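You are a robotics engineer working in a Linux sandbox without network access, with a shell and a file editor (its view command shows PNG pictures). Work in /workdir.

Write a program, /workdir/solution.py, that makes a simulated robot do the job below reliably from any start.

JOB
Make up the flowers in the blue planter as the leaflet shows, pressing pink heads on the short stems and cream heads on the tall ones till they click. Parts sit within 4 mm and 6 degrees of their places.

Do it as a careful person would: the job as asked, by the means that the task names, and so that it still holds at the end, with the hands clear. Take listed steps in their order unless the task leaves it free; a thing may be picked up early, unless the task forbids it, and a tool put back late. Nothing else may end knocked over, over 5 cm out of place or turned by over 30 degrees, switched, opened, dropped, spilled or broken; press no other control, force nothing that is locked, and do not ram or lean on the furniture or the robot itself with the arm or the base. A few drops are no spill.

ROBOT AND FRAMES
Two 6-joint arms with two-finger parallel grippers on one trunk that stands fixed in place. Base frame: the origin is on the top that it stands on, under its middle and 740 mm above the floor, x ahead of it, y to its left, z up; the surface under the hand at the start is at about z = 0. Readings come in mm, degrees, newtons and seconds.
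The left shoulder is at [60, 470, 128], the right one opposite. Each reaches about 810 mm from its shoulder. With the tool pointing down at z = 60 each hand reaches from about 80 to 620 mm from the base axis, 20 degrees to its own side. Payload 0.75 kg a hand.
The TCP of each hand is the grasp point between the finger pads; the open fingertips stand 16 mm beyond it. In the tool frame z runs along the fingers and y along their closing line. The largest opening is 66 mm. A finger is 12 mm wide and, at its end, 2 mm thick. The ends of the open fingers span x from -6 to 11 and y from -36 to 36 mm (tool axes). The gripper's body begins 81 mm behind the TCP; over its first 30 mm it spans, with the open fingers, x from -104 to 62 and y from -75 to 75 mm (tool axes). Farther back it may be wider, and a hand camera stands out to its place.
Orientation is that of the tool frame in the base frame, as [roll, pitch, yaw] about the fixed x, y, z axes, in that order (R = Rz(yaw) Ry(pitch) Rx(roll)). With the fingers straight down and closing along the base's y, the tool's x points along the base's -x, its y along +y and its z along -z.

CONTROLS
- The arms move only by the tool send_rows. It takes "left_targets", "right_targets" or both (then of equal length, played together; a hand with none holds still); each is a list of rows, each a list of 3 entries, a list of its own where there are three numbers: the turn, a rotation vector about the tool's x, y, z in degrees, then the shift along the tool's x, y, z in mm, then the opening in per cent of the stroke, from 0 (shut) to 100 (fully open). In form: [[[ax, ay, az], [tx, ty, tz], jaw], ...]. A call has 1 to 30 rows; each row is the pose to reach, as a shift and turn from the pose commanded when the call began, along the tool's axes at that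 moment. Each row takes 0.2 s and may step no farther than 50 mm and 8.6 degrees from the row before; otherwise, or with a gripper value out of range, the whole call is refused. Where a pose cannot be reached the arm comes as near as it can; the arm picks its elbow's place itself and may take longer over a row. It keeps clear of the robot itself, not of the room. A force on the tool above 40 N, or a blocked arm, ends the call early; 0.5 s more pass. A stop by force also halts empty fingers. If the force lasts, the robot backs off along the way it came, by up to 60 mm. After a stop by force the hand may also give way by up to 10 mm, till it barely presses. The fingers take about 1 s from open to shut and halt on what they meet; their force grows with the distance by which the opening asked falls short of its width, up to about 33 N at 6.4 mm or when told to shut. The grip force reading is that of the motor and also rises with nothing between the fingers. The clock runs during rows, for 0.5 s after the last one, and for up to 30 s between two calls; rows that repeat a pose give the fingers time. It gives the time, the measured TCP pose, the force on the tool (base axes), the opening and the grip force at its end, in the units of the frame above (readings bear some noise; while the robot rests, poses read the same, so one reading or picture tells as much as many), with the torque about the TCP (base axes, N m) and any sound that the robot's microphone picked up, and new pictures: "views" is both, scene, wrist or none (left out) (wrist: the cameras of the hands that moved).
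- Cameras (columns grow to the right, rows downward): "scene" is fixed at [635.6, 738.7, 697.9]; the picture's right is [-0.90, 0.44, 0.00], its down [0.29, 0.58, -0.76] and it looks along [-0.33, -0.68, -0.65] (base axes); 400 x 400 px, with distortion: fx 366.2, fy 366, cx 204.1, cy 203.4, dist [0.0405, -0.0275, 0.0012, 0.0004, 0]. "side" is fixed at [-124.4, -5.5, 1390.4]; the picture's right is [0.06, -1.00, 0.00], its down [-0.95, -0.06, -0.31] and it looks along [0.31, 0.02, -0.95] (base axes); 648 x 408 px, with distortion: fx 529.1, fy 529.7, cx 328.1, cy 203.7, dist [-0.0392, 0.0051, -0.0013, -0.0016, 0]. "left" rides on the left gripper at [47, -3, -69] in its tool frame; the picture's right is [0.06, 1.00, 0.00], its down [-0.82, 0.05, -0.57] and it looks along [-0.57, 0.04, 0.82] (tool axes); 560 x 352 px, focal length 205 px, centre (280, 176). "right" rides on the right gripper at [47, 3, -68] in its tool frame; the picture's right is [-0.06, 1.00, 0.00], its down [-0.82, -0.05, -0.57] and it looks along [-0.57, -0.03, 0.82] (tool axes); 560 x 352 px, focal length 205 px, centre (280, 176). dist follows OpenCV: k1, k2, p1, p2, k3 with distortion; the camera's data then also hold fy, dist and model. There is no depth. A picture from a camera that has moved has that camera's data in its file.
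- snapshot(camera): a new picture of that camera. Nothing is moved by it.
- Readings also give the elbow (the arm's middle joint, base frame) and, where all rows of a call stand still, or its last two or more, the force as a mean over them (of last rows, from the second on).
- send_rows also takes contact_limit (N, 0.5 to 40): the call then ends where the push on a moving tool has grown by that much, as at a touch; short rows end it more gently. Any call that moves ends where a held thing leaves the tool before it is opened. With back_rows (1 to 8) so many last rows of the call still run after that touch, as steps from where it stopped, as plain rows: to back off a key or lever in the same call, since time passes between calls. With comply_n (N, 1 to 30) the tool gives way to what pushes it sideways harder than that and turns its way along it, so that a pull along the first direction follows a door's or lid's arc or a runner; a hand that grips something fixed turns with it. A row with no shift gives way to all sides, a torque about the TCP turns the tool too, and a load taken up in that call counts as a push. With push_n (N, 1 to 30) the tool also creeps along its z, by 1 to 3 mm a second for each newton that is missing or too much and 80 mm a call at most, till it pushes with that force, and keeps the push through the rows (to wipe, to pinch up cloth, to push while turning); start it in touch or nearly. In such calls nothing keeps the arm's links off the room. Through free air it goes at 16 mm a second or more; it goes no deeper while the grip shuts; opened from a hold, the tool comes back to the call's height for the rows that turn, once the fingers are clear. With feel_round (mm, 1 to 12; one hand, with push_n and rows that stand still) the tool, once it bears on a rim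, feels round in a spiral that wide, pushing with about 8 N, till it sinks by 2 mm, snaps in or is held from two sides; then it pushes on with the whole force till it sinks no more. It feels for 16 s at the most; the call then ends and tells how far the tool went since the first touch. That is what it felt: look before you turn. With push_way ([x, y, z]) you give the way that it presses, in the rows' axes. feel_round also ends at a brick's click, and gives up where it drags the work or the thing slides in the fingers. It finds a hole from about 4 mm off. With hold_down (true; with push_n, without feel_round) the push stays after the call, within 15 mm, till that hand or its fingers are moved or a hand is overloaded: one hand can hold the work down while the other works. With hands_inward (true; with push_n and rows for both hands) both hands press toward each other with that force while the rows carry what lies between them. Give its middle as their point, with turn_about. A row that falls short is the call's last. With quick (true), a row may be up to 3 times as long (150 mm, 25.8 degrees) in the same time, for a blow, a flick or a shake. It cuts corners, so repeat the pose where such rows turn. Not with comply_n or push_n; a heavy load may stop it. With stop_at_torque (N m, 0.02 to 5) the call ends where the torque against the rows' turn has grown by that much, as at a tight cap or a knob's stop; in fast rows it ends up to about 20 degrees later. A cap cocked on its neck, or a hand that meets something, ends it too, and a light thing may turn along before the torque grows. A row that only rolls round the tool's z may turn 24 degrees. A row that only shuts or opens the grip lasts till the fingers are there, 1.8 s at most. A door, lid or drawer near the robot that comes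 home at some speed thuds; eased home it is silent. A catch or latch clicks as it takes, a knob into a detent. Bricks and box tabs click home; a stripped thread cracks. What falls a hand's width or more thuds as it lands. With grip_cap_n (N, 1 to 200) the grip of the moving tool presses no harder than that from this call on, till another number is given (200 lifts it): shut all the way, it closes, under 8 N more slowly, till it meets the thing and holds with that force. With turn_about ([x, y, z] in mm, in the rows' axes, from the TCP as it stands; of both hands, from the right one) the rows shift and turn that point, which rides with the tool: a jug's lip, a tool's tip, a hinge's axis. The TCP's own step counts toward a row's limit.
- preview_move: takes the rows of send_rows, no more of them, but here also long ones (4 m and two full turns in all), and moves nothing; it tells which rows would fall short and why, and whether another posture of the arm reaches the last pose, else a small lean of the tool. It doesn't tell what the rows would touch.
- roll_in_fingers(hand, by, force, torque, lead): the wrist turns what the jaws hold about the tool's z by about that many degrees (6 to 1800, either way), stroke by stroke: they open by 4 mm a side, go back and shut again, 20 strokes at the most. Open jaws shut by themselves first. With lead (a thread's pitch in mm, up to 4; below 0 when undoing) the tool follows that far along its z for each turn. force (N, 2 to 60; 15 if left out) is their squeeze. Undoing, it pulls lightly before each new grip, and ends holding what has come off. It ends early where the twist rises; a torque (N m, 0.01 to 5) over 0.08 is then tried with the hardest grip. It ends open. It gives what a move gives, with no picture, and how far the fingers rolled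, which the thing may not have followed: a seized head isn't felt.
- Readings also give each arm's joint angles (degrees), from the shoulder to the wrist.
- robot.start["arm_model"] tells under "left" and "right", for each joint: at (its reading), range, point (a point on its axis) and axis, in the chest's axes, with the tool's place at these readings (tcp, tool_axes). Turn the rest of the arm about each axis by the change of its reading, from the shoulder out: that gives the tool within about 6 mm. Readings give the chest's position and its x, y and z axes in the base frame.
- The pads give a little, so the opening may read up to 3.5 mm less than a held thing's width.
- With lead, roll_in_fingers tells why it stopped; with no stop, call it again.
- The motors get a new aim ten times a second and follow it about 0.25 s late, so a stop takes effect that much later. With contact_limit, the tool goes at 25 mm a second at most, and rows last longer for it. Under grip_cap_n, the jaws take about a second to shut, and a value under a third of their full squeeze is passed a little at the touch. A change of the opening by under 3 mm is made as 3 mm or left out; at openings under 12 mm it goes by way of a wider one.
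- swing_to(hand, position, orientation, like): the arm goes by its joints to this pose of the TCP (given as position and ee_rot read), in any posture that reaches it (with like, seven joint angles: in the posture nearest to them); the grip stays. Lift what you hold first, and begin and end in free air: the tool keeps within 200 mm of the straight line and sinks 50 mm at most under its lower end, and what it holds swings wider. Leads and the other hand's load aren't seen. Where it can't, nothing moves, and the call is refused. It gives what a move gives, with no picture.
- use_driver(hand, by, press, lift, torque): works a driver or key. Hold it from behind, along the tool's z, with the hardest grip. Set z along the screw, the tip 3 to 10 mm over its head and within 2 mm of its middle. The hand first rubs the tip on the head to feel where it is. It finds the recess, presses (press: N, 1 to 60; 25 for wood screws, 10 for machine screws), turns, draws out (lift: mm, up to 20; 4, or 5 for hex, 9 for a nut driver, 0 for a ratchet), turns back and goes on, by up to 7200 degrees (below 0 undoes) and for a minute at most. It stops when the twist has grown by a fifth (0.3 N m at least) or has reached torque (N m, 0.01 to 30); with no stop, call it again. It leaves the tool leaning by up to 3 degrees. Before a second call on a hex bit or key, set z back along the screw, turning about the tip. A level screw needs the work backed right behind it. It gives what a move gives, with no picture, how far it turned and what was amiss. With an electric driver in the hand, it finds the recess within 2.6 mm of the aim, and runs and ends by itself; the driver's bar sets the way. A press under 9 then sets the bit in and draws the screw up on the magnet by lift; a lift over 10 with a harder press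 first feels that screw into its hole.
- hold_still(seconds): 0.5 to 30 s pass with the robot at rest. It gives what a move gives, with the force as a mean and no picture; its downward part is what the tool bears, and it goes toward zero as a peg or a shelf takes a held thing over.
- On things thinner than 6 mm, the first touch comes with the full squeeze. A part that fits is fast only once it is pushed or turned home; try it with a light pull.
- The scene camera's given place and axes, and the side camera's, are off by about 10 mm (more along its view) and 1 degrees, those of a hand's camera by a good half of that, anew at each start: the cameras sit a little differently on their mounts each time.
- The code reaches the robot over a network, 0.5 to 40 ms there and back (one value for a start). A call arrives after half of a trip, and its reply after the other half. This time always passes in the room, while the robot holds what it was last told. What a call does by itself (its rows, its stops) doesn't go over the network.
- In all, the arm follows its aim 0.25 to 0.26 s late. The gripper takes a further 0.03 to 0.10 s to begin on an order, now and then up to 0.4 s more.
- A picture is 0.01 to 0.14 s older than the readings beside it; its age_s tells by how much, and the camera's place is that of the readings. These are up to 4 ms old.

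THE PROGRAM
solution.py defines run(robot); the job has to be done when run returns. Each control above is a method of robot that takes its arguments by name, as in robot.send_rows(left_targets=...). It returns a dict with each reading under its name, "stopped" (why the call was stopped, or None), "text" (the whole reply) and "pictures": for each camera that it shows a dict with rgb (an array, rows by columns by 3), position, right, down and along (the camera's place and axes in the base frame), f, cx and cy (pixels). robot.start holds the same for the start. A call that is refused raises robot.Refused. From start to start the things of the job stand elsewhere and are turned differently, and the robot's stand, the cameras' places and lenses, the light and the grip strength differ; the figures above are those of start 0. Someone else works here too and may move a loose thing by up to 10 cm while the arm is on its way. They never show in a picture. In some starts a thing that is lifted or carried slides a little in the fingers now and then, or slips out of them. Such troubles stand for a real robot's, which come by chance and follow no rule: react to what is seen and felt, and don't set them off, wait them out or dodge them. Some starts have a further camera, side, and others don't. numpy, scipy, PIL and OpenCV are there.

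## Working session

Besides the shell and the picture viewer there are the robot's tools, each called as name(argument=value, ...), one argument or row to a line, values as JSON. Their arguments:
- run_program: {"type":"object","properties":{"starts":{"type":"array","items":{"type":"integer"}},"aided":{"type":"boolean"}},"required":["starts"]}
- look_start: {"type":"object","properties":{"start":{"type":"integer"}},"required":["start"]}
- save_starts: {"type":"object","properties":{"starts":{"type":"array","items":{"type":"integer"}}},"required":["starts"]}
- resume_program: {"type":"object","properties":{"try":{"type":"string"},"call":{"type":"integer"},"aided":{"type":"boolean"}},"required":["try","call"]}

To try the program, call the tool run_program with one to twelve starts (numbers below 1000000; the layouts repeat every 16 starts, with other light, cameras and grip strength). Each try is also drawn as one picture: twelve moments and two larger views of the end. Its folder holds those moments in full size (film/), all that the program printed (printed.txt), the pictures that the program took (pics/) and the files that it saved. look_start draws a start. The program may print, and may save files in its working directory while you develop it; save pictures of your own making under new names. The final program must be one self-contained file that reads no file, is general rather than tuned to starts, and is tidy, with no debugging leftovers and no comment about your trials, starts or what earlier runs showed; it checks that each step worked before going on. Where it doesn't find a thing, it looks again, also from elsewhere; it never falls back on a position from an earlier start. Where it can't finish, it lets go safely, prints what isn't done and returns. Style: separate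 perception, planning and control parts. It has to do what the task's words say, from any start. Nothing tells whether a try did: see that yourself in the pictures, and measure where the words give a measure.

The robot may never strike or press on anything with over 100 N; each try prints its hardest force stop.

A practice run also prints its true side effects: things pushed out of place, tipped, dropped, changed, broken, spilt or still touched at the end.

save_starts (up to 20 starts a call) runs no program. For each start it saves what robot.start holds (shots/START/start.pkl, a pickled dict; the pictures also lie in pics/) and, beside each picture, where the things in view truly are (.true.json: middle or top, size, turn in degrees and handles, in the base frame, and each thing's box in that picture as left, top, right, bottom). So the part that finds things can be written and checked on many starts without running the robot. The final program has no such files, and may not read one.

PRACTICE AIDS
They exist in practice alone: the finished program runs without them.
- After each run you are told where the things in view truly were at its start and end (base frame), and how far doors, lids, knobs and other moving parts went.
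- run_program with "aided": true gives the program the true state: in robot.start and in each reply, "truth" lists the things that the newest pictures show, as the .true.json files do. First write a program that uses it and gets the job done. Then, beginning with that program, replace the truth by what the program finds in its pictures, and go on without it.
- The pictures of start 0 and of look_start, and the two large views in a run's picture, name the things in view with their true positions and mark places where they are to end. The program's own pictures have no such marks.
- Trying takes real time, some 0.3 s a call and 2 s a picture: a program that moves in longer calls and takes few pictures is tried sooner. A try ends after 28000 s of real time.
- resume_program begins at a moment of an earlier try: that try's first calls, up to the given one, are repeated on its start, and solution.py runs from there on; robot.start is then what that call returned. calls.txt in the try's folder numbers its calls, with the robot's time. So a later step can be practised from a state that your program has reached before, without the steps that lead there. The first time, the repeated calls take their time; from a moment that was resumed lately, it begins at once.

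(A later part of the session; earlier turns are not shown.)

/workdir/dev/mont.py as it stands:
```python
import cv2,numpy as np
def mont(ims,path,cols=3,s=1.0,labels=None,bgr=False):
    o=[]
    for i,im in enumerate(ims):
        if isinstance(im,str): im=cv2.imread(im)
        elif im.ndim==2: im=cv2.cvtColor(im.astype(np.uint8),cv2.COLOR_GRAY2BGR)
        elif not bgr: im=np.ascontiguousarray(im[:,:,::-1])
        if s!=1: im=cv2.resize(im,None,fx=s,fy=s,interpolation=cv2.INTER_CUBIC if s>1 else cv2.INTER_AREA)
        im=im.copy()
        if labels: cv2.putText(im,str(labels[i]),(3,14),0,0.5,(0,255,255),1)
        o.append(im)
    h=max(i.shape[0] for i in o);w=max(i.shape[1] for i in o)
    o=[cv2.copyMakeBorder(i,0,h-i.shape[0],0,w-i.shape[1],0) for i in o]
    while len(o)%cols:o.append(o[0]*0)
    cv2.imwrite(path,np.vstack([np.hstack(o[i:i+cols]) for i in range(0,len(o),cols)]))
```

run_program(
  starts=[5009,5023,70005,5020],
  aided=true,
)

```text
start 5009: the program ran to its end; ended at 1762 s after 919 calls; force stops 0; side effects: none; picture: runs/040_start5009/film.png
truly, at the start (base frame, mm): blue stoneware planter middle [227.0, 124.0, 22.0], turned -101.0 degrees; drilled oak block middle [474.0, 70.0, 25.0], turned -112.0 degrees; leaf sprig middle [394.0, -316.0, 39.0], turned 54.0 degrees; leaf sprig middle [116.0, -206.0, 26.0], turned -99.0 degrees; leaf sprig middle [324.0, -160.0, 26.0], turned 100.0 degrees; leaf sprig middle [733.0, -204.0, 16.0], turned -90.0 degrees; short flower stem middle [458.0, -134.0, 73.0], turned -89.0 degrees; short flower stem middle [459.0, -200.0, 73.0], turned -89.0 degrees; short flower stem middle [460.0, -265.0, 73.0], turned -89.0 degrees; tall flower stem middle [515.0, -102.0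, 97.0], turned -89.0 degrees; tall flower stem middle [516.0, -168.0, 97.0], turned -89.0 degrees; tall flower stem middle [517.0, -234.0, 97.0], turned -89.0 degrees; tall flower stem middle [519.0, -299.0, 97.0], turned -89.0 degrees; pink flower head middle [336.0, 120.0, 20.0], turned -105.0 degrees; pink flower head middle [237.0, 563.0, 20.0], turned 61.0 degrees; pink flower head middle [319.0, 411.0, 30.0], turned 21.0 degrees
truly, at the end (base frame, mm): blue stoneware planter middle [227.0, 124.0, 22.0], turned -101.0 degrees; drilled oak block middle [226.0, 125.0, 33.0], turned -101.0 degrees; leaf sprig middle [203.0, 93.0, 69.0], turned 104.0 degrees; leaf sprig middle [216.0, 163.0, 69.0], turned -143.0 degrees; leaf sprig middle [230.0, 230.0, 69.0], turned -176.0 degrees; leaf sprig middle [190.0, 25.0, 69.0], turned -50.0 degrees; short flower stem middle [197.0, 59.0, 75.0], turned -63.0 degrees; short flower stem middle [210.0, 128.0, 75.0], turned 11.0 degrees; short flower stem middle [223.0, 197.0, 75.0], turned -56.0 degrees; tall flower stem middle [515.0, -102.0, 97.0], turned -89.0 degrees; tall flower stem middle [516.0, -168.0, 97.0], turned -89.0 degrees; tall flower stem middle [517.0, -234.0, 97.0], turned -89.0 degrees; tall flower stem middle [519.0, -299.0, 97.0], turned -89.0 degrees; pink flower head middle [271.0, 524.0, 20.0], turned -11.0 degrees; pink flower head middle [222.0, 199.0, 153.0], turned 6.0 degrees; pink flower head middle [203.0, 135.0, 158.0], turned 48.0 degrees
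head was found
pink head: no way to go on with the pink head was found
pink head: no way to go on with the pink head was found
tall stem: no way to go on with the pink head was found
tall stem: no way to go on with the pink head was found
tall stem: no way to go on with the pink head was found
tall stem: no way to go on with the pink head was found
tall stem: no way to go on with the pink head was found
tall stem: no way to go on with the pink head was found
tall stem: no way to go on with the pink head was found
tall stem: no way to go on with the pink head was found
tall stem: no way to go on with the pink head was found
tall stem: no way to go on with the pink head was found
tall stem: no way to go on with the pink head was found
tall stem: no way to go on with the pink head was found
tall stem: no way to go on with the pink head was found
tall stem: no way to go on with the pink head was found
tall stem: no way to go on with the pink head was found
tall stem: no way to go on with the pink head was found
tall stem: no way to go on with the pink head was found
tall stem: no way to go on with the pink head was found
tall stem: no way to go on with the pink head was found
tall stem: no way to go on with the pink head was found
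tall stem: no way to go on with the pink head was found
tall stem: no way to go on with the pink head was found
tall stem: no way to go on with the pink head was found
tall stem: no way to go on with the pink head was found
tall stem: no way to go on with the pink head was found
tall stem: no way to go on with the pink head was found
tall stem: no way to go on with the pink head was found
tall stem: no way to go on with the pink head was found
tall stem: no way to go on with the pink head was found
tall stem: no way to go on with the pink head was found
tall stem: no way to go on with the pink head was found
tall stem: no way to go on with the pink head was found
tall stem: no way to go on with the pink head was found
tall stem: no way to go on with the pink head was found
tall stem: no way to go on with the pink head was found
tall stem: no way to go on with the pink head was found
Not done: pink head at hole 4 (not fitted), pink head at hole 6 (not fitted), tall stem at hole 8 (not fitted), tall stem at hole 9 (not fitted), tall stem at hole 10 (not fitted), tall stem at hole 11 (not fitted), cream head at hole 8 (not fitted), cream head at hole 9 (not fitted), cream head at hole 10 (not fitted), cream head at hole 11 (not fitted)

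start 5023: the program ran to its end; ended at 4099 s after 2215 calls; force stops 0; side effects: none; picture: runs/040_start5023/film.png
truly, at the start (base frame, mm): blue stoneware planter middle [195.0, -115.0, 22.0], turned 105.0 degrees; drilled oak block middle [353.0, 70.0, 25.0], turned 87.0 degrees; leaf sprig middle [303.0, -259.0, 25.0], turned 6.0 degrees; leaf sprig middle [537.0, -94.0, 26.0], turned -131.0 degrees; leaf sprig middle [602.0, -305.0, 26.0], turned 11.0 degrees; leaf sprig middle [529.0, -172.0, 25.0], turned 180.0 degrees; short flower stem middle [405.0, -154.0, 73.0], turned -90.0 degrees; short flower stem middle [405.0, -220.0, 73.0], turned -90.0 degrees; short flower stem middle [405.0, -286.0, 73.0], turned -90.0 degrees; tall flower stem middle [463.0, -124.0, 97.0], turned -90.0 degrees; tall flower stem middle [463.0, -190.0, 97.0], turned -90.0 degrees; tall flower stem middle [463.0, -256.0, 97.0], turned -90.0 degrees; tall flower stem middle [463.0, -321.0, 97.0], turned -90.0 degrees; pink flower head middle [223.0, 161.0, 20.0], turned 7.0 degrees; pink flower head middle [453.0, 58.0, 20.0], turned 85.0 degrees; pink flower head middle [190.0, 519.0, 20.0], turned -35.0 degrees
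truly, at the end (base frame, mm): blue stoneware planter middle [193.0, -104.0, 22.0], turned 105.0 degrees; drilled oak block middle [193.0, -104.0, 33.0], turned 105.0 degrees; leaf sprig middle [200.0, -66.0, 69.0], turned 60.0 degrees; leaf sprig middle [181.0, 1.0, 69.0], turned -6.0 degrees; leaf sprig middle [237.0, -201.0, 69.0], turned 130.0 degrees; leaf sprig middle [218.0, -134.0, 69.0], turned -90.0 degrees; short flower stem middle [191.0, -33.0, 75.0], turned -51.0 degrees; short flower stem middle [209.0, -100.0, 75.0], turned -60.0 degrees; short flower stem middle [228.0, -168.0, 75.0], turned -85.0 degrees; tall flower stem middle [150.0, -9.0, 99.0], turned -30.0 degrees; tall flower stem middle [170.0, -73.0, 99.0], turned -61.0 degrees; tall flower stem middle [187.0, -142.0, 99.0], turned 78.0 degrees; tall flower stem middle [206.0, -210.0, 99.0], turned -59.0 degrees; pink flower head middle [228.0, -168.0, 153.0], turned 5.0 degrees; pink flower head middle [209.0, -99.0, 153.0], turned 39.0 degrees; pink flower head middle [191.0, -33.0, 153.0], turned 48.0 degrees
sprig: the sprig is not where it was
short stem: the short stem did not go into its hole
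pink head: the pink head missed its stem
pink head: the short stem is not where it was
short stem: it is no longer to be seen in its place
short stem: no way to take a short stem was found
short stem: no way to take a short stem was found
short stem: no way to take a short stem was found
short stem: no way to take a short stem was found
short stem: no way to take a short stem was found
short stem: no way to take a short stem was found
short stem: no way to take a short stem was found
short stem: no way to take a short stem was found
short stem: no way to take a short stem was found
short stem: no way to take a short stem was found
short stem: no way to take a short stem was found
short stem: no way to take a short stem was found
short stem: no way to take a short stem was found
short stem: no way to take a short stem was found
short stem: no way to take a short stem was found
short stem: no way to take a short stem was found
short stem: no way to take a short stem was found
short stem: no way to take a short stem was found
short stem: no way to take a short stem was found
short stem: no way to take a short stem was found
pink head: the pink head missed its stem
tall stem: the tall stem did not go into its hole
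cream head: the cream head missed its stem
cream head: the tall stem is not where it was
tall stem: it is no longer to be seen in its place
tall stem: no loose tall stem is in sight
cream head: the cream head missed its stem
short stem: no way to take a short stem was found
short stem: no way to take a short stem was found
short stem: no way to take a short stem was found
pink head: the pink head is not where it was
The arrangement is made up.

start 70005: the program ran to its end; ended at 3043 s after 1739 calls; force stops 0; side effects: none; picture: runs/040_start70005/film.png
truly, at the start (base frame, mm): blue stoneware planter middle [185.0, 256.0, 22.0], turned 7.0 degrees; drilled oak block middle [462.0, 142.0, 25.0], turned 117.0 degrees; leaf sprig middle [275.0, 102.0, 26.0], turned 119.0 degrees; leaf sprig middle [598.0, -139.0, 26.0], turned -63.0 degrees; leaf sprig middle [168.0, -146.0, 26.0], turned 46.0 degrees; leaf sprig middle [320.0, -168.0, 55.0], turned -63.0 degrees; short flower stem middle [405.0, -54.0, 73.0], turned -90.0 degrees; short flower stem middle [405.0, -120.0, 73.0], turned -90.0 degrees; short flower stem middle [405.0, -186.0, 73.0], turned -90.0 degrees; tall flower stem middle [463.0, -24.0, 97.0], turned -90.0 degrees; tall flower stem middle [463.0, -90.0, 97.0], turned -90.0 degrees; tall flower stem middle [463.0, -156.0, 97.0], turned -90.0 degrees; tall flower stem middle [463.0, -221.0, 97.0], turned -90.0 degrees; pink flower head middle [195.0, 391.0, 20.0], turned 174.0 degrees; pink flower head middle [450.0, 416.0, 30.0], turned -82.0 degrees; pink flower head middle [398.0, 618.0, 20.0], turned 7.0 degrees
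truly, at the end (base frame, mm): blue stoneware planter middle [186.0, 265.0, 22.0], turned 8.0 degrees; drilled oak block middle [187.0, 265.0, 33.0], turned -171.0 degrees; leaf sprig middle [289.0, 296.0, 69.0], turned 111.0 degrees; leaf sprig middle [81.0, 266.0, 69.0], turned 133.0 degrees; leaf sprig middle [219.0, 286.0, 69.0], turned 173.0 degrees; leaf sprig middle [151.0, 276.0, 69.0], turned -65.0 degrees; short flower stem middle [255.0, 293.0, 75.0], turned -96.0 degrees; short flower stem middle [185.0, 281.0, 75.0], turned -37.0 degrees; short flower stem middle [116.0, 271.0, 75.0], turned -2.0 degrees; tall flower stem middle [292.0, 266.0, 99.0], turned -68.0 degrees; tall flower stem middle [223.0, 255.0, 99.0], turned -126.0 degrees; tall flower stem middle [85.0, 234.0, 99.0], turned 15.0 degrees; tall flower stem middle [154.0, 246.0, 99.0], turned -36.0 degrees; pink flower head middle [116.0, 271.0, 154.0], turned -102.0 degrees; pink flower head middle [185.0, 281.0, 154.0], turned 33.0 degrees; pink flower head middle [256.0, 294.0, 153.0], turned -67.0 degrees
pink head: the fingers did not get round the pink head
pink head: the pink head missed its stem
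pink head: the short stem is not where it was
short stem: it is no longer to be seen in its place
short stem: the left arm was held up on a straight move
short stem: no loose short stem is in sight
pink head: the left arm was held up on a straight move
pink head: the pink head missed its stem
cream head: the cream head missed its stem
cream head: the tall stem is not where it was
tall stem: it is no longer to be seen in its place
tall stem: no loose tall stem is in sight
tall stem: the tall stem lies otherwise than it seemed
cream head: the cream head lies otherwise than it seemed
cream head: the cream head missed its stem
The arrangement is made up.

start 5020: the program ran to its end; ended at 5866 s after 2911 calls; force stops 0; side effects: none; picture: runs/040_start5020/film.png
truly, at the start (base frame, mm): blue stoneware planter middle [185.0, -30.0, 22.0], turned -90.0 degrees; drilled oak block middle [335.0, -30.0, 25.0], turned -90.0 degrees; leaf sprig middle [418.0, 125.0, 30.0], turned -91.0 degrees; leaf sprig middle [512.0, -324.0, 26.0], turned -16.0 degrees; leaf sprig middle [223.0, -25.0, 48.0], turned 53.0 degrees; leaf sprig middle [-2.0, -194.0, 26.0], turned 101.0 degrees; short flower stem middle [308.0, -243.0, 73.0], turned -95.0 degrees; short flower stem middle [303.0, -309.0, 73.0], turned -95.0 degrees; short flower stem middle [297.0, -375.0, 73.0], turned -95.0 degrees; tall flower stem middle [368.0, -218.0, 97.0], turned -95.0 degrees; tall flower stem middle [363.0, -284.0, 97.0], turned -95.0 degrees; tall flower stem middle [357.0, -349.0, 97.0], turned -95.0 degrees; tall flower stem middle [351.0, -414.0, 97.0], turned -95.0 degrees; pink flower head middle [92.0, 24.0, 20.0], turned 161.0 degrees; pink flower head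 middle [418.0, -40.0, 20.0], turned 0.0 degrees; pink flower head middle [69.0, 192.0, 20.0], turned 18.0 degrees
truly, at the end (base frame, mm): blue stoneware planter middle [185.0, -29.0, 22.0], turned -90.0 degrees; drilled oak block middle [185.0, -28.0, 33.0], turned -90.0 degrees; leaf sprig middle [169.0, -63.0, 69.0], turned -169.0 degrees; leaf sprig middle [170.0, 7.0, 69.0], turned -148.0 degrees; leaf sprig middle [168.0, -133.0, 69.0], turned -7.0 degrees; leaf sprig middle [169.0, 77.0, 69.0], turned 166.0 degrees; short flower stem middle [168.0, -97.0, 75.0], turned -48.0 degrees; short flower stem middle [169.0, -27.0, 75.0], turned 62.0 degrees; short flower stem middle [170.0, 42.0, 75.0], turned -55.0 degrees; tall flower stem middle [199.0, -132.0, 99.0], turned -106.0 degrees; tall flower stem middle [201.0, -63.0, 99.0], turned -45.0 degrees; tall flower stem middle [200.0, 6.0, 99.0], turned -105.0 degrees; tall flower stem middle [202.0, 77.0, 99.0], turned -30.0 degrees; pink flower head middle [166.0, -96.0, 153.0], turned -139.0 degrees; pink flower head middle [169.0, -27.0, 153.0], turned -6.0 degrees; pink flower head middle [170.0, 42.0, 153.0], turned 35.0 degrees
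t on the sprig
sprig: the fingers did not shut on the sprig
short stem: the fingers did not shut on the sprig
short stem: the fingers did not shut on the sprig
short stem: the fingers did not shut on the sprig
short stem: the fingers did not shut on the sprig
short stem: the fingers did not shut on the sprig
short stem: the fingers did not shut on the sprig
short stem: the fingers did not shut on the sprig
short stem: the fingers did not shut on the sprig
short stem: the fingers did not shut on the sprig
short stem: the short stem did not go into its hole
short stem: the short stem did not go into its hole
pink head: the pink head missed its stem
pink head: the short stem is not where it was
pink head: the short stem is not where it was
pink head: the short stem is not where it was
pink head: the short stem is not where it was
pink head: the short stem is not where it was
pink head: the short stem is not where it was
pink head: the short stem is not where it was
pink head: the short stem is not where it was
short stem: it is no longer to be seen in its place
short stem: no loose short stem is in sight
short stem: the short stem lies otherwise than it seemed
pink head: the pink head missed its stem
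tall stem: the tall stem has slipped in the fingers
tall stem: the tall stem has slipped in the fingers
cream head: the cream head missed its stem
cream head: the tall stem is not where it was
cream head: the tall stem is not where it was
cream head: the tall stem is not where it was
cream head: the tall stem is not where it was
cream head: the tall stem is not where it was
cream head: the tall stem is not where it was
cream head: the tall stem is not where it was
cream head: the cream head lies otherwise than it seemed
cream head: the cream head lies otherwise than it seemed
cream head: the tall stem is not where it was
cream head: the tall stem is not where it was
cream head: the tall stem is not where it was
cream head: the tall stem is not where it was
cream head: the tall stem is not where it was
cream head: the tall stem is not where it was
cream head: the tall stem is not where it was
cream head: the tall stem is not where it was
cream head: the tall stem is not where it was
cream head: the tall stem is not where it was
cream head: the cream head is not where it was
cream head: the cream head lies otherwise than it seemed
cream head: the cream head lies otherwise than it seemed
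tall stem: it is no longer to be seen in its place
The arrangement is made up.
```

```bash
cd /workdir/runs && grep -E "SETBACK|CRASH|STEP|PICK|HOLD|INSPECT|comes along|found|closed" 040_start5020/out.txt | cut -c1-200 | head -90
```

```text
78 STEP block None t=119 cpu=17 mb=435
78 PICK sprig [228. -26.  47.] left 0.6 6.7  relay
89 closed 3.9 32.8 [18.7  0.  -1. ] [-0.98 -0.    0.18]
90 HOLD sprig left 6.3  relay
105 PICK block [339. -30.  26.] right 0.8 1.8  
119 closed 57.9 32.8 [ 3.3 -0.  54.4] [-0.01  0.   -1.  ]
120 HOLD block right 2.5  
150 STEP sprig 0 t=238 cpu=22 mb=435
150 PICK pink head [96. 23. 21.] left 0.4 6  relay
162 closed 40.8 32.6 [-3.2  0.1 29.6] [ 0.26 -0.   -0.97]
163 HOLD pink head left 5.6  relay
174 PICK sprig [   2. -196.   27.] right 0.1 1.1  
187 closed 3.6 33 [-35.4   0.   29.4] [ 0.83 -0.   -0.56]
188 HOLD sprig right 1.1  
215 STEP sprig 2 t=338 cpu=29 mb=435
215 PICK sprig [ 518. -325.   26.] right 0.4 1  
229 closed 3.6 33.1 [-34.5   0.   30.4] [ 0.82 -0.   -0.57]
230 HOLD sprig right 0.6  
240 SETBACK the sprig has slipped in the fingers
240 HOLD sprig right 2.6  
270 STEP sprig 4 t=450 cpu=33 mb=435
270 PICK sprig [421. 126.  31.] right 1.9 2.4  
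282 closed 3.6 33.5 [-34.9   0.   29.5] [ 0.83 -0.   -0.56]
283 HOLD sprig right 0.6  
310 STEP sprig 6 t=517 cpu=36 mb=435
310 PICK sprig [501. 359.  22.] left 0.9 6.8 handover 
314 SETBACK the sprig is not where it was
330 found [[sprig [486. 352.  26.] [-0.85  0.52 -0.12]] [cream head [474. 238.  20.] [0. 0. 1.]]]
330 PICK sprig [486. 352.  26.] left 0.3 6.2 handover 
341 closed 3.9 33.3 [-11.6  -0.    8.1] [ 0.94  0.   -0.34]
342 HOLD sprig left 5.8 handover 
354 closed 18.9 33.1 [-34.8   0.   30.8] [ 0.82 -0.   -0.58]
356 SETBACK the fingers did not shut on the sprig
356 HOLD sprig left 6.6 handover 
364 SETBACK the sprig is not to be seen in the fingers
364 HOLD sprig left 6.7 handover 
373 SETBACK the sprig is not to be seen in the fingers
373 HOLD sprig left 6.7 handover 
380 SETBACK the sprig is not to be seen in the fingers
380 HOLD sprig left 11.1 handover relay
394 closed 0 32.8 [ 44.1   0.  -15.7] [-0.91 -0.    0.42]
396 SETBACK the fingers did not shut on the sprig
396 HOLD sprig left 11.1 handover relay
409 closed 0.3 33.4 [ 44.6  -0.  -15.5] [-0.91  0.    0.42]
411 SETBACK the fingers did not shut on the sprig
411 HOLD sprig left 10.8 handover relay
423 closed 0 29.2 [48.2  0.  -4.9] [-0.99 -0.    0.17]
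425 SETBACK the fingers did not shut on the sprig
425 HOLD sprig left 11.1 handover relay
437 closed 0.3 32.5 [48.8 -0.  -4. ] [-0.98  0.    0.18]
439 SETBACK the fingers did not shut on the sprig
439 HOLD sprig left 11.2 handover relay
451 closed 0.3 33.1 [48.7 -0.  -4.2] [-0.98  0.    0.18]
453 SETBACK the fingers did not shut on the sprig
453 STEP sprig 6 t=830 cpu=49 mb=435
453 HOLD sprig left 10.7 handover relay
465 closed 0.3 31.9 [47.4 -0.  -4.4] [-0.98  0.    0.18]
467 SETBACK the fingers did not shut on the sprig
467 HOLD sprig left 10.8 handover relay
479 closed 0.3 31.4 [48.4 -0.  -3.6] [-0.98  0.    0.17]
481 SETBACK the fingers did not shut on the sprig
481 HOLD sprig left 10.8 handover relay
494 closed 0.3 31.9 [48.6 -0.  -4.8] [-0.98  0.    0.17]
496 SETBACK the fingers did not shut on the sprig
496 HOLD sprig left 11 handover relay
508 closed 0.3 31.6 [48.  -0.  -4.2] [-0.98  0.    0.17]
510 SETBACK the fingers did not shut on the sprig
510 HOLD sprig left 11.2 handover relay
524 closed 0 31 [48.5 -0.  -4.3] [-0.99  0.    0.17]
526 SETBACK the fingers did not shut on the sprig
526 HOLD sprig left 11.2 handover relay
539 closed 0 32.1 [48.4  0.  -4.5] [-0.98 -0.    0.17]
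541 SETBACK the fingers did not shut on the sprig
541 HOLD sprig left 11.2 handover relay
554 closed 0 31.8 [48.7  0.  -4.4] [-0.98 -0.    0.18]
556 SETBACK the fingers did not shut on the sprig
556 HOLD sprig left 11.3 handover relay
569 closed 0 32.4 [48.7  0.  -3.8] [-0.98 -0.    0.18]
571 SETBACK the fingers did not shut on the sprig
571 HOLD sprig left 11.3 handover relay
584 closed 0 32.3 [48.5  0.  -4.1] [-0.98 -0.    0.18]
586 SETBACK the fingers did not shut on the sprig
586 HOLD sprig left 11.8 handover relay
601 closed 0 31 [47.9 -0.  -4.8] [-0.98  0.    0.17]
603 SETBACK the fingers did not shut on the sprig
603 STEP short stem 1 t=1128 cpu=58 mb=435
603 HOLD sprig left 11 handover relay
617 closed 0 33.2 [48.5 -0.  -3.9] [-0.98  0.    0.18]
619 SETBACK the fingers did not shut on the sprig
619 HOLD sprig left 10.9 handover relay
```

View /workdir/runs/040_start5020/film.png

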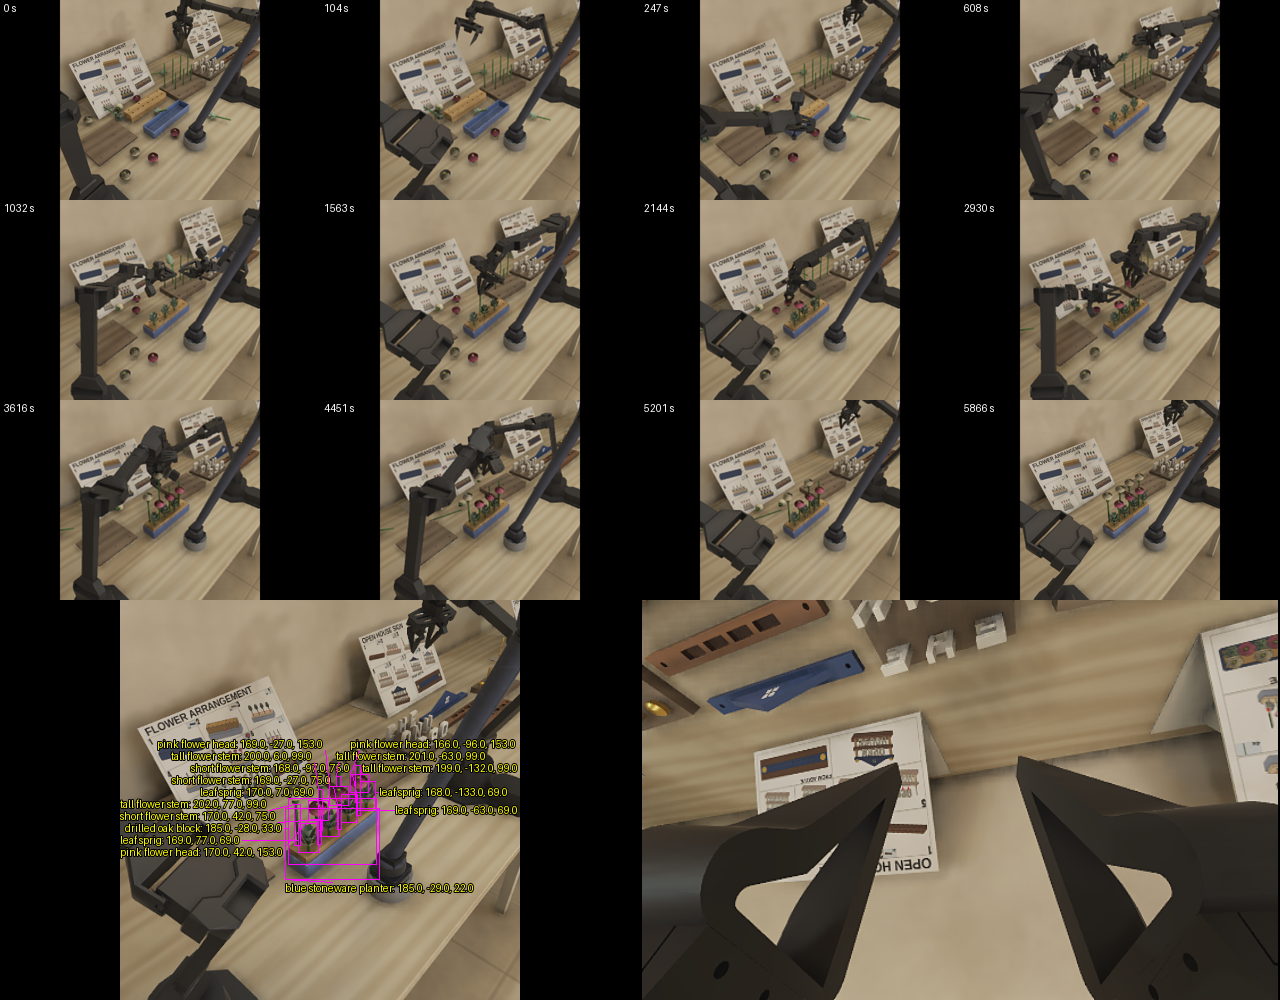

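```bash
cd /workdir/runs && sed -n '/^341 /,/^412 /p' 040_start5020/out.txt | grep -v "creep\|  off\| move" | cut -c1-180; grep -E "SETBACK|STEP|HOLD" 040_start5020/out.txt | awk '$1>600 && $1<800' | cut -c1-150; cd ../dev; cat sh.py; python sh.py 040_start5020 341 425 all 1
```

```text
341 closed 3.9 33.3 [-11.6  -0.    8.1] [ 0.94  0.   -0.34]
342 HOLD sprig left 5.8 handover 
347 handover 0.89 40 [-0.18 -0.47 -0.03] [-0.4  1.  -0.5]
349 handover 0.61 51 [ 0.08 -0.21  0.1 ] [ 0.42 -0.97  0.33]
354 closed 18.9 33.1 [-34.8   0.   30.8] [ 0.82 -0.   -0.58]
356 SETBACK the fingers did not shut on the sprig
356 HOLD sprig left 6.6 handover 
364 SETBACK the sprig is not to be seen in the fingers
364 HOLD sprig left 6.7 handover 
373 SETBACK the sprig is not to be seen in the fingers
373 HOLD sprig left 6.7 handover 
380 SETBACK the sprig is not to be seen in the fingers
380 HOLD sprig left 11.1 handover relay
387 handover 0.96 66 [-1.4 -1.2 -0.4] [-0.7 -1.4 -0.6]
389 handover 0.97 74 [ 0.16 -0.37 -0.98] [-0.4 -2.6 -0.4]
394 closed 0 32.8 [ 44.1   0.  -15.7] [-0.91 -0.    0.42]
396 SETBACK the fingers did not shut on the sprig
396 HOLD sprig left 11.1 handover relay
402 handover 1 62 [ 1.01  0.19 -0.45] [-0.55 -0.91 -0.55]
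404 handover 0.98 65 [ 0.25 -0.64 -0.61] [-0.4 -1.3 -0.5]
409 closed 0.3 33.4 [ 44.6  -0.  -15.5] [-0.91  0.    0.42]
411 SETBACK the fingers did not shut on the sprig
411 HOLD sprig left 10.8 handover relay
603 SETBACK the fingers did not shut on the sprig
603 STEP short stem 1 t=1128 cpu=58 mb=435
603 HOLD sprig left 11 handover relay
619 SETBACK the fingers did not shut on the sprig
619 HOLD sprig left 10.9 handover relay
633 SETBACK the fingers did not shut on the sprig
633 HOLD sprig left 10.9 handover relay
648 SETBACK the fingers did not shut on the sprig
648 HOLD sprig left 11.1 handover relay
662 SETBACK the fingers did not shut on the sprig
662 HOLD sprig left 11.3 handover relay
678 SETBACK the fingers did not shut on the sprig
678 HOLD sprig left 11.2 handover relay
693 SETBACK the fingers did not shut on the sprig
693 HOLD sprig left 11.3 handover relay
708 SETBACK the fingers did not shut on the sprig
708 HOLD sprig left 11.3 handover relay
723 SETBACK the fingers did not shut on the sprig
723 HOLD sprig left 12 handover relay
738 SETBACK the fingers did not shut on the sprig
738 HOLD sprig left 7  relay
765 HOLD short stem right 0.5  
791 SETBACK the short stem did not go into its hole
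791 STEP short stem 1 t=1504 cpu=72 mb=435
791 HOLD short stem right 0.5  
import sys,glob,cv2,numpy as np
from mont import mont
run=sys.argv[1]; lo,hi=int(sys.argv[2]),int(sys.argv[3]); tags=sys.argv[4].split(',') if len(sys.argv)>4 and sys.argv[4]!='all' else None
ims=[]
for f in sorted(glob.glob(f'/workdir/runs/{run}/s_*.jpg')):
    p=f.split('/')[-1][:-4].split('_')
    if lo<=int(p[1])<=hi and (not tags or p[3] in tags):
        im=cv2.imread(f); ims+=[im[:,k:k+330] for k in range(0,im.shape[1],330)]
sc=float(sys.argv[5]) if len(sys.argv)>5 else .75
mont(ims,'/workdir/v/a.png',min(len(ims),int(1500/(330*sc))),sc,bgr=True); print(len(ims))
8
```

View /workdir/v/a.png

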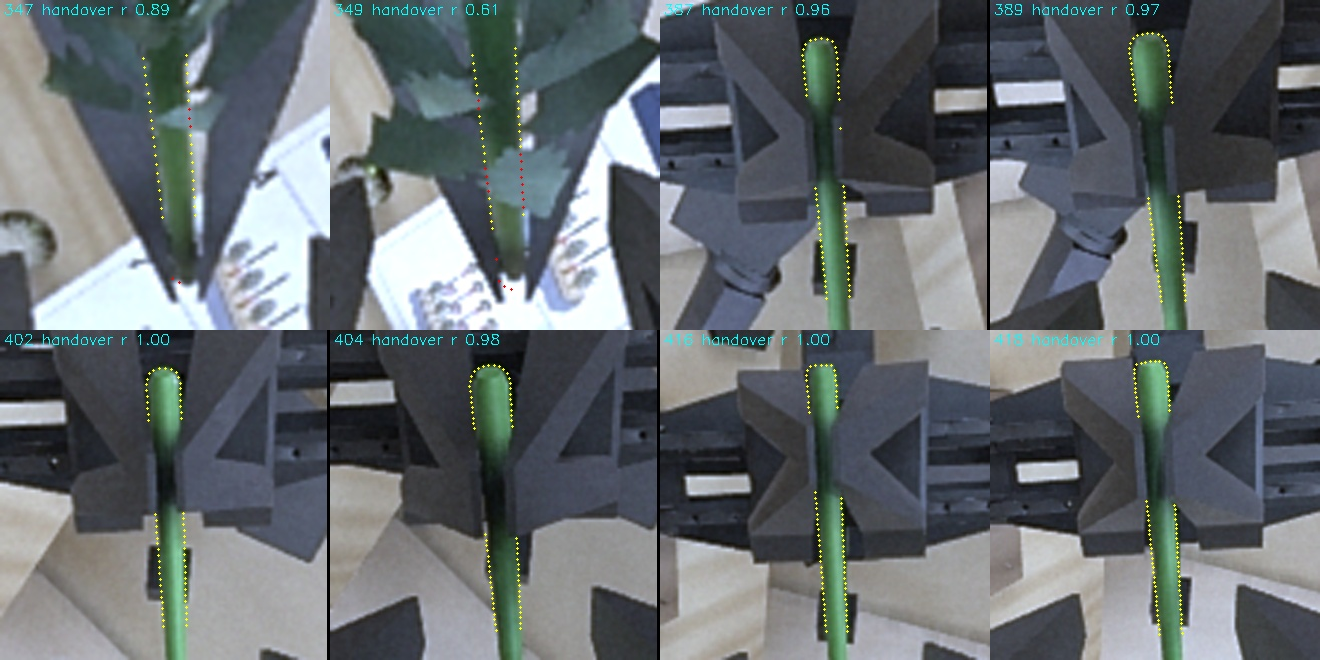

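```bash
cd /workdir && sed -n 150,430p src/g_plan.py
```

```text
        tools = frames @ np.array([grip.tool for grip in grips])[:, None]
        q, cost = self.costs(stations(tools, way), opening, now, 0.0, haste)
        cost += frame_costs
        if shut is not None:
            swept, at = np.vstack([finger_balls(shut), finger_balls((shut + opening) / 2)]), cost < WORST_COST
            gaps = clearance(self.solids, carry(tools[at], swept[:, :3]), 30) - swept[:, 3]
            cost[at] += squeeze(gaps.min(1), 0, 5)
        return [Motion(self.model.hand, grips[g], opening, q[g, k], cost[g, k]) for g, k in enumerate(cost.argmin(1))]

    def waypoints(self, start, goal, chance):
        """Postures that may help to get from start to goal: raised ones, the parked one, and blends."""
        points = [start, goal]
        for q in (start, goal):
            lifted = stations(self.model.tool(q), [(0, 35), (0, 80), (0, 150), (40, 20), (60, 80)])
            points += [near for near in self.model.joints(lifted, q[4] < 0) if np.abs(near - q).max() < 1.2]
            points += [q + angle * DEG * np.array([0, -1, 0.4, 0, 0.6 * np.cos(q[3]), 0]) for angle in (10, 22, 40)]
            points += [np.r_[q[0], high[1:kept], q[kept:]] for high in (PARK, ALOFT) for kept in (3, 5)]
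        points = np.array(points)
        a, b = points[chance.integers(len(points), size=(2, 90))]
        blends = a + chance.random((90, 1)) * (b - a) + chance.normal(size=(90, 6)) * np.linspace(0, 0.4, 90)[:, None]
        points = np.vstack([points, blends])
        return points[np.all((points > JOINT_LOW) & (points < JOINT_HIGH), 1) | (np.arange(len(points)) < 2)]

    def route(self, start, goal, chance, opening, load=NO_LOAD, upright=None, through=None):
        """The corners of a free way, chosen among the postures in through if these are given; None if none is found.

        Upright is a direction in the tool frame that has to keep pointing up.
        """
        ends = self.gaps(np.array([start, goal]), opening, load)

        def free(q, margin):
            centres, hard, soft = self.gaps(q, opening, load)
            gain = margin / 120 * norm(centres[:, None] - ends[0]) - 1.5
            good = np.all([(gap >= np.minimum(margin, (at_ends + gain).min(1))).all(1)
                           for gap, at_ends in ((hard, ends[1]), (soft, ends[2]))], 0)
            return good if upright is None else good & ((self.model.tool(q)[:, :3, :3] @ upright)[:, 2] > 0.93)

        for margin, wish_for_height in ((30, 0), (30, 3), (18, 0), (18, 3), (8, 1)):
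            points = np.array([start, goal, *through]) if through else self.waypoints(start, goal, chance)
            points = points[free(points, margin) | (np.arange(len(points)) < 2)]
            low = wish_for_height * np.maximum(1 - self.model.tool(points)[:, 2, 3] / 600, 0)
            lengths, checked = travel_cost(points[:, None], points) * (1 + low + low[:, None]) + 0.2, set()
            while len(checked) < max(150, len(through or ()) ** 2):
                far, onward = dijkstra(lengths, indices=1, return_predecessors=True)
                if np.isinf(far[0]):
                    break
                way = [0]
                while way[-1] != 1:
                    way.append(onward[way[-1]])
                legs = [leg for leg in zip(way, way[1:]) if leg not in checked]
                if not legs:
                    return list(points[way[1:]])
                for a, b in legs:
                    checked.add((a, b))
                    count = 3 + int(travel_cost(points[a], points[b]) / (1.7 * DEG))
                    if not free(np.linspace(points[a], points[b], count), margin).all():
                        lengths[a, b] = lengths[b, a] = 0
                        break
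        return None


class Goal:
    """Where a part is to be let go: frames, each with a cost; fitted tells that it goes into or onto another."""

    def __init__(self, frames, fitted, costs=0.0):
        self.frames, self.fitted, self.costs = frames, fitted, costs


class Transfer:
    """How a part gets from where it is to a goal: a pick, perhaps a handover (give, take), and a placing."""

    def __init__(self, goal, pick, place, handover=None):
        self.goal, self.pick, self.place, self.handover = goal, pick, place, handover
        self.cost = pick.cost + place.cost + (sum(motion.cost for motion in handover) / 2 + 4 if handover else 0)


class Sight:
    """Points to be looked at, from one of some ranges and slopes (degrees), the first ones preferred.

    A new view should cross those from the used eyes, differ from the useless ones, and not have the backdrop
    (solids) behind the points. The things in skip hide nothing.
    """

    def __init__(self, points, ranges, slopes, skip=(), backdrop=()):
        self.points, self.ranges, self.slopes, self.skip, self.backdrop = points, ranges, slopes, skip, backdrop
        self.used, self.useless = [], []


def hand_gap_cost(kind, first, seconds):
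    """How near two hands come that hold a part with these tool poses."""
    balls = np.vstack([finger_balls(OPENING[family(kind)][0]), finger_balls(HELD_WIDTH[family(kind)][0])] + [PALM])
    fingers, costs = 2 * FINGER_BALLS, []
    for second in seconds:
        gaps = cdist(carry(first, balls[:, :3]), carry(second, balls[:, :3])) - balls[:, 3] - balls[:, 3:]
        costs.append(squeeze(gaps[:fingers, :fingers].min(), 3, 12) + squeeze(gaps[fingers:, fingers:].min(), 15, 55)
                     + squeeze(min(gaps[fingers:, :fingers].min(), gaps[:fingers, fingers:].min()), 8, 30))
    return np.array(costs)


class Planner:
    """Chooses hands, grips and postures."""

    def __init__(self, models, room):
        self.models, self.room, self.shunned = models, room, []

    def shun(self, *motions):
        """Makes later plans keep away from tool poses in which something has gone wrong."""
        for motion in motions:
            self.shunned.append((motion.hand, self.models[motion.hand].tool(motion.postures[:AT_PART + 1][-1])))

    def space(self, hand, skip=(), other_arm=None):
        """other_arm gives the other arm's solids; left out, that arm is parked."""
        if other_arm is None:
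            other_arm = self.models[OTHER[hand]].solids(mirrored(OTHER[hand], PARK), 40)
        return Space(self.models[hand], self.room, self.room.solids(skip) + other_arm,
                     [tool for its_hand, tool in self.shunned if its_hand == hand])

    @staticmethod
    def spun(thing, step):
        """The frames in which a loose thing may be taken to lie."""
        frame = thing.frame if thing.kind == 'block' else upright_frame(thing.at(0), thing.axis)
        return frame @ spins_for(thing.kind, step)

    def picks(self, hand, thing, fine):
        kind = family(thing.kind)
        motions = self.space(hand, [thing]).motions(self.spun(thing, 7.5 if fine else 15), grips_for(thing.kind, fine),
                                                    PICK_WAY, OPENING[kind][fine], shut=HELD_WIDTH[kind][0])
        for motion in motions:
            motion.cost += motion.grip.hold_cost + fine
        return motions

    def adjusted_pick(self, thing, pick):
        """The pick that is most like an earlier one, for the thing as it is now seen to lie."""
        space = self.space(pick.hand, [thing])
        space.shunned = []
        return space.motions(self.spun(thing, 2), [pick.grip], PICK_WAY, pick.opening, pick.postures[0], 8,
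                             HELD_WIDTH[family(thing.kind)][0])[0]

    def all_picks(self, thing):
        """Both hands' ways to pick a thing up; they are sought more finely where none is good."""
        picks = []
        for fine in (False, True):
            if not any(pick.cost < GOOD_COST / 2 for pick in picks):
                picks += [pick for hand in SIDE for pick in self.picks(hand, thing, fine)]
        return [pick for pick in picks if pick.cost < WORST_COST]

    def pick_cost(self, thing, gone=(), added=()):
        """What the best pick of a thing costs, with some things taken out of the room and others added."""
        present = self.room.things
        self.room.things = [other for other in present if other not in gone] + list(added)
        try:
            return min((pick.cost for pick in self.all_picks(thing)), default=WORST_COST)
        finally:
            self.room.things = present

    def places(self, hand, thing, goal, grips):
        motions = self.space(hand, [thing]).motions(goal.frames, grips, PLACE_WAY, OPENING[family(thing.kind)][1],
                                                    frame_costs=goal.costs)
        for motion in motions:
            motion.cost += motion.grip.fit_cost * goal.fitted
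        return motions

    def handover(self, thing, goal, picks, places):
        """The best transfer by one of these picks, a handover in the air, and one of these placings."""
        kind, skip, spins, pairs = thing.kind, [thing], spins_for(thing.kind, 30), []
        for pick, place in itertools.product(picks, places):
            costs = hand_gap_cost(kind, pick.grip.tool, spins @ place.grip.tool) + place.grip.hold_cost
            pairs += [(pick.cost + place.cost + costs[k], costs[k], pick, place, spins[k]) for k in costs.argsort()[:2]]
        chance = np.random.default_rng(0)
        middles = chance.uniform([200, -260, 150], [430, 260, 340], (700, 3))
        frames = pose(middles, Rotation.random(700, chance).as_matrix()) @ pose(-LENGTH[kind] / 2 * UP)
        load = Thing(kind, np.eye(4)).balls()
        load_cost = squeeze(clearance(self.room.solids(skip), carry(frames, load[:, :3]), 70).min(1), 40, 70)
        opening, best = OPENING[family(kind)][0], None
        for total, gap_cost, pick, place, spin in sorted(pairs, key=lambda pair: pair[0])[:6]:
            if total > (best.cost - 4 if best else WORST_COST):
                break
            (q_give, give_cost), (q_take, take_cost) = (
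                self.space(motion.hand, skip, []).costs(stations(frames @ tool, HANDOVER_WAY), opening, None, 15)
                for motion, tool in ((pick, pick.grip.tool), (place, spin @ place.grip.tool)))
            cost = give_cost + take_cost + load_cost + frames[:, 2, 3] / 300
            for k in cost.argsort()[:20]:
                giver = self.models[pick.hand].solids(q_give[k, -1], opening)
                centres, radii = self.models[place.hand].balls(q_take[k, -1], opening)
                if cost[k] < WORST_COST and min((clearance(giver, centres, 99) - radii)[HAND_BALLS:].min(),
                                                (clearance(giver[2:], centres, 99) - radii).min()) > 40:
                    both = (Motion(pick.hand, pick.grip, opening, q_give[k], cost[k]),
                            Motion(place.hand, place.grip, opening, q_take[k], 2 * gap_cost))
                    best = cheapest([Transfer(goal, pick, place, both)] + [best] * (best is not None))
                    break
        return best

    def transfer(self, thing, goal, picks):
        """The best way to bring a thing to a goal by one of the picks; None if there is none."""
        picks = sorted(picks, key=lambda pick: pick.cost)
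        options = []
        for hand in SIDE:
            own = [pick for pick in picks if pick.hand == hand]
            if own:
                places = self.places(hand, thing, goal, [pick.grip for pick in own])
                options += [Transfer(goal, pick, place) for pick, place in zip(own, places)]
        if thing.kind != 'block' and not any(option.cost < picks[0].cost + 6 for option in options):
            for hand in sorted({OTHER[pick.hand] for pick in picks}):
                places = self.places(hand, thing, goal, grips_for(thing.kind))
                options.append(self.handover(thing, goal, [pick for pick in picks if pick.hand != hand][:24],
                                             sorted(places, key=lambda place: place.cost + place.grip.hold_cost)[:8]))
        return cheapest(option for option in options if option and option.cost < WORST_COST)

    def spare_places(self, thing, near):
        """Goals on bare table, clear of everything else, the roomiest near a point first."""
        spots = lattice([140, -420, 0], [520, 420, 0], 30.0).reshape(-1, 3)
        if family(thing.kind) == 'head':
            lies = [pose()]
        elif thing.kind == 'block':
            lies = pose(rotation=axis_turn(2, np.arange(0, 180, 30) * DEG))
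        else:
            lift = 24 if thing.kind == 'sprig' else 6
            lies = [upright_frame(lift * UP - way * LENGTH[thing.kind] / 2, way)
                    for way in heading(np.arange(8) * 45 * DEG)]
        frames = (pose(spots)[:, None] @ np.array(lies)).reshape(-1, 4, 4)
        balls = Thing(thing.kind, np.eye(4)).balls()
        solids = self.room.solids([thing]) + [self.room.clutter]
        solids += [Solid(planter.frame, PLANTER_SIZE / 2, 40) for planter in self.room.of_kind('planter')]
        gaps = (clearance(solids, carry(frames, balls[:, :3]), 90) - balls[:, 3]).min(1)
        cost = squeeze(gaps, 12, 60) + norm(frames[:, :2, 3] - near[:2]) / 250
        while cost.min() < 5:
            frame = frames[cost.argmin()]
            yield Goal(frame @ spins_for(thing.kind), False)
            cost[cost.argmin()] = np.inf
            cost += 1.5 * np.exp(-(norm(frames[:, :3, 3] - frame[:3, 3]) / 100) ** 2)

    def relay(self, thing, goal, picks):
        """A transfer to a spare place from which the thing can go on to the goal, if one is given."""
        best, was = None, thing.frame
        for spare in itertools.islice(self.spare_places(thing, np.array([300.0, 0])), 5):
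            first = self.transfer(thing, spare, picks)
            thing.frame = spare.frames[0]
            second = first and goal and self.transfer(thing, goal, self.all_picks(thing))
            thing.frame = was
            if first and (second or not goal):
                first.cost += (second.cost if second else 0) + 5
                best = cheapest([first] + [best] * (best is not None))
                if best.cost < cheapest(picks).cost + 12:
                    break
        return best

    def best_transfer(self, thing, goal, picks):
        """Straight to the goal where that goes well, else by way of a spare place."""
        best = self.transfer(thing, goal, picks) if goal and picks else None
        if picks and (best is None or best.cost > cheapest(picks).cost + 12):
            best = cheapest(option for option in (best, self.relay(thing, goal, picks)) if option)
        return best

    def viewpoints(self, hand, sight, screens, other_arm, now):
        """Postures from which a hand's camera has this sight, the best first."""
        target, model = sight.points.mean(0), self.models[hand]
        far, slope, side, roll, off = (grid.ravel() for grid in np.meshgrid(
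            sight.ranges, sight.slopes, np.arange(0, 360, 15), np.arange(0, 360, 60), [13, 28]))
        looks = tool_axes(side * DEG, (90 - slope) * DEG, roll * DEG)
        eyes, axes = target - far[:, None] * looks[..., 2], looks @ axis_turn(1, off * DEG)
        tools = pose(eyes - axes @ model.mount[:3, 3], axes)
        cost = 2.5 * far / sight.ranges[0] + np.abs(slope - sight.slopes[0]) / 20
        for eye in sight.used:
            apart = norm(np.cross(unit((eye - target) * [1, 1, 0.5]), unit((eyes - target) * [1, 1, 0.5])))
            cost += 2 / (0.05 + apart ** 2)
        for eye in sight.useless:
            cost += 8 * np.exp(-(norm(unit(eye - target) - unit(eyes - target)) / (20 * DEG)) ** 2)
        spots, which = np.unique(eyes.round(1), axis=0, return_inverse=True)
        x, y, z = np.moveaxis((sight.points - eyes[:, None]) @ axes, -1, 0)
        down, aside = np.arctan2(-x, z) / DEG, np.abs(y) / np.hypot(x, z)
        past_fingers = (down > 0) & (down < 60) & (aside < np.where(down < 23, 0.9, 0.25))
        cost += 12 * (1 - (in_sight(spots[:, None], sight.points, screens, 2.5)[which] & past_fingers).mean(1))
        if sight.backdrop:
            behind = in_sight(2 * sight.points - spots[:, None], sight.points, sight.backdrop, 2.5)
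            cost += 4 * (1 - behind.mean(1))[which]
        q, more = self.space(hand, (), other_arm).costs(tools[:, None], FULL_OPENING, now, 22)
        cost += np.where(more < GOOD_COST, more, np.inf)
        return [q[k, 0] for k in cost.argsort()[:16:4] if np.isfinite(cost[k])]
```

```bash
cd /workdir/runs && grep -E "SETBACK|CRASH|STEP|PICK|HOLD|INSPECT|comes along|found|closed|weak|shows" 040_start5009/out.txt | awk '$1>480' | cut -c1-200 | head -60; cd ../dev;  python sh.py 040_start5009 640 920 gauge,fitted,handover,confirm .55
```

```text
487    weak press 2.57
497 comes along? 0.98 17 None gap 15.28
505 SETBACK (info) caught True
515    weak press 2.57
533 shows pink head 0.88 88 [-3.   2.8 -1.1]
533 STEP pink head 3 t=837 cpu=60 mb=441
533 PICK pink head [323. 408.  30.] left 0 0.2  
546 closed 40.8 32.5 [ 9.9  0.2 28.9] [-0.26 -0.01 -0.97]
547 HOLD pink head left 0.2  
557 SETBACK the pink head has slipped in the fingers
557 HOLD pink head left 0.2  
567 SETBACK (injected) pull
582    weak press 2.32
585 SETBACK the pink head missed its stem
585 HOLD pink head left 0.2  
592 SETBACK the short stem is not where it was
605 found [[planter [228. 122.  23.] [0. 0. 1.]] [pink head [338. 117.  20.] [0. 0. 1.]] [cream head [343. 211.  44.] [ 0.28 -0.88  0.38]]]
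610 shows block 0.98 66 [-2.3 -0.  -0.4]
610 shows block 0.88 80 [-1.9 -0.2 -2.1]
610 shows sprig 0 0 [0. 0. 0.]
610 shows sprig 1 8 [-1.5  1.  -0. ]
610 shows sprig 0 0 [0. 0. 0.]
610 shows sprig 1 9 [-1.8  1.4 -0. ]
610 shows sprig 1 5 [-1.8 -0.2 -0. ]
610 shows sprig 0.98 10 [-1.1  1.  -0. ]
610 shows sprig 1 3 [-1.3 -0.3 -0. ]
610 shows sprig 0.96 12 [-0.8  1.1 -0. ]
610 shows short stem 0.9 9 [-2.4 -0.1 -0. ]
610 shows short stem 0.86 23 [-1.5  1.1 -0. ]
610 shows short stem 0.09 17 [-1. -0.  0.]
610 shows short stem 0 32 [ 0.2  -0.18 -0.  ]
610 shows short stem 1 19 [-1.6 -0.5 -0.3]
610 shows short stem 0.93 55 [-0.75  0.8  -0.19]
610 shows pink head 0.76 49 [-3.6  0.5  1. ]
610 shows pink head 0.92 40 [-3.5  2.6 -0.8]
610 INSPECT 2 [[short stem 3]]
619 found [[planter [228. 123.  23.] [0. 0. 1.]] [cream head [248. 381.  20.] [0. 0. 1.]] [pink head [338. 119.  20.] [0. 0. 1.]] [cream head [339. 218.  26.] [-0.12  0.36  0.93]] [cream head [390. 30
624 shows block 0.99 64 [-1.9 -1.3 -1.1]
624 shows block 0.91 82 [-1.9 -1.1 -2.6]
624 shows sprig 0 0 [0. 0. 0.]
624 shows sprig 1 8 [-1.2  0.8 -0. ]
624 shows sprig 0 0 [0. 0. 0.]
624 shows sprig 1 9 [-1.4  1.1 -0. ]
624 shows sprig 1 5 [-1.5 -0.2 -0. ]
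624 shows sprig 0.92 10 [-0.6   0.58 -0.  ]
624 shows sprig 1 3 [-1.3 -0.3 -0. ]
624 shows sprig 1 12 [-0.37  0.46 -0.  ]
624 shows short stem 1 9 [-2. -0. -0.]
624 shows short stem 0.88 23 [-1.2  0.9 -0. ]
624 shows short stem 0.06 17 [-1.1 -0.   0.1]
624 shows short stem 0.01 33 [ 0.3  -0.27 -0.  ]
624 shows short stem 0.99 19 [-1.2 -0.9 -0.8]
624 shows short stem 1 54 [-0.32  0.41  0.05]
624 shows pink head 0.8 49 [-3.5  0.1  0.4]
624 shows pink head 0.93 42 [-3.4  2.3 -1.4]
624 INSPECT 2 [[short stem 3]]
633 found [[planter [229. 123.  23.] [0. 0. 1.]] [cream head [248. 381.  20.] [0. 0. 1.]] [pink head [338. 119.  20.] [0. 0. 1.]] [cream head [340. 230.  23.] [-0.2  -0.37  0.91]] [cream head [386. 30
633 STEP short stem 3 t=1060 cpu=75 mb=441
633 HOLD pink head left 5.8  relay
643 SETBACK no loose short stem is in sight
145
```

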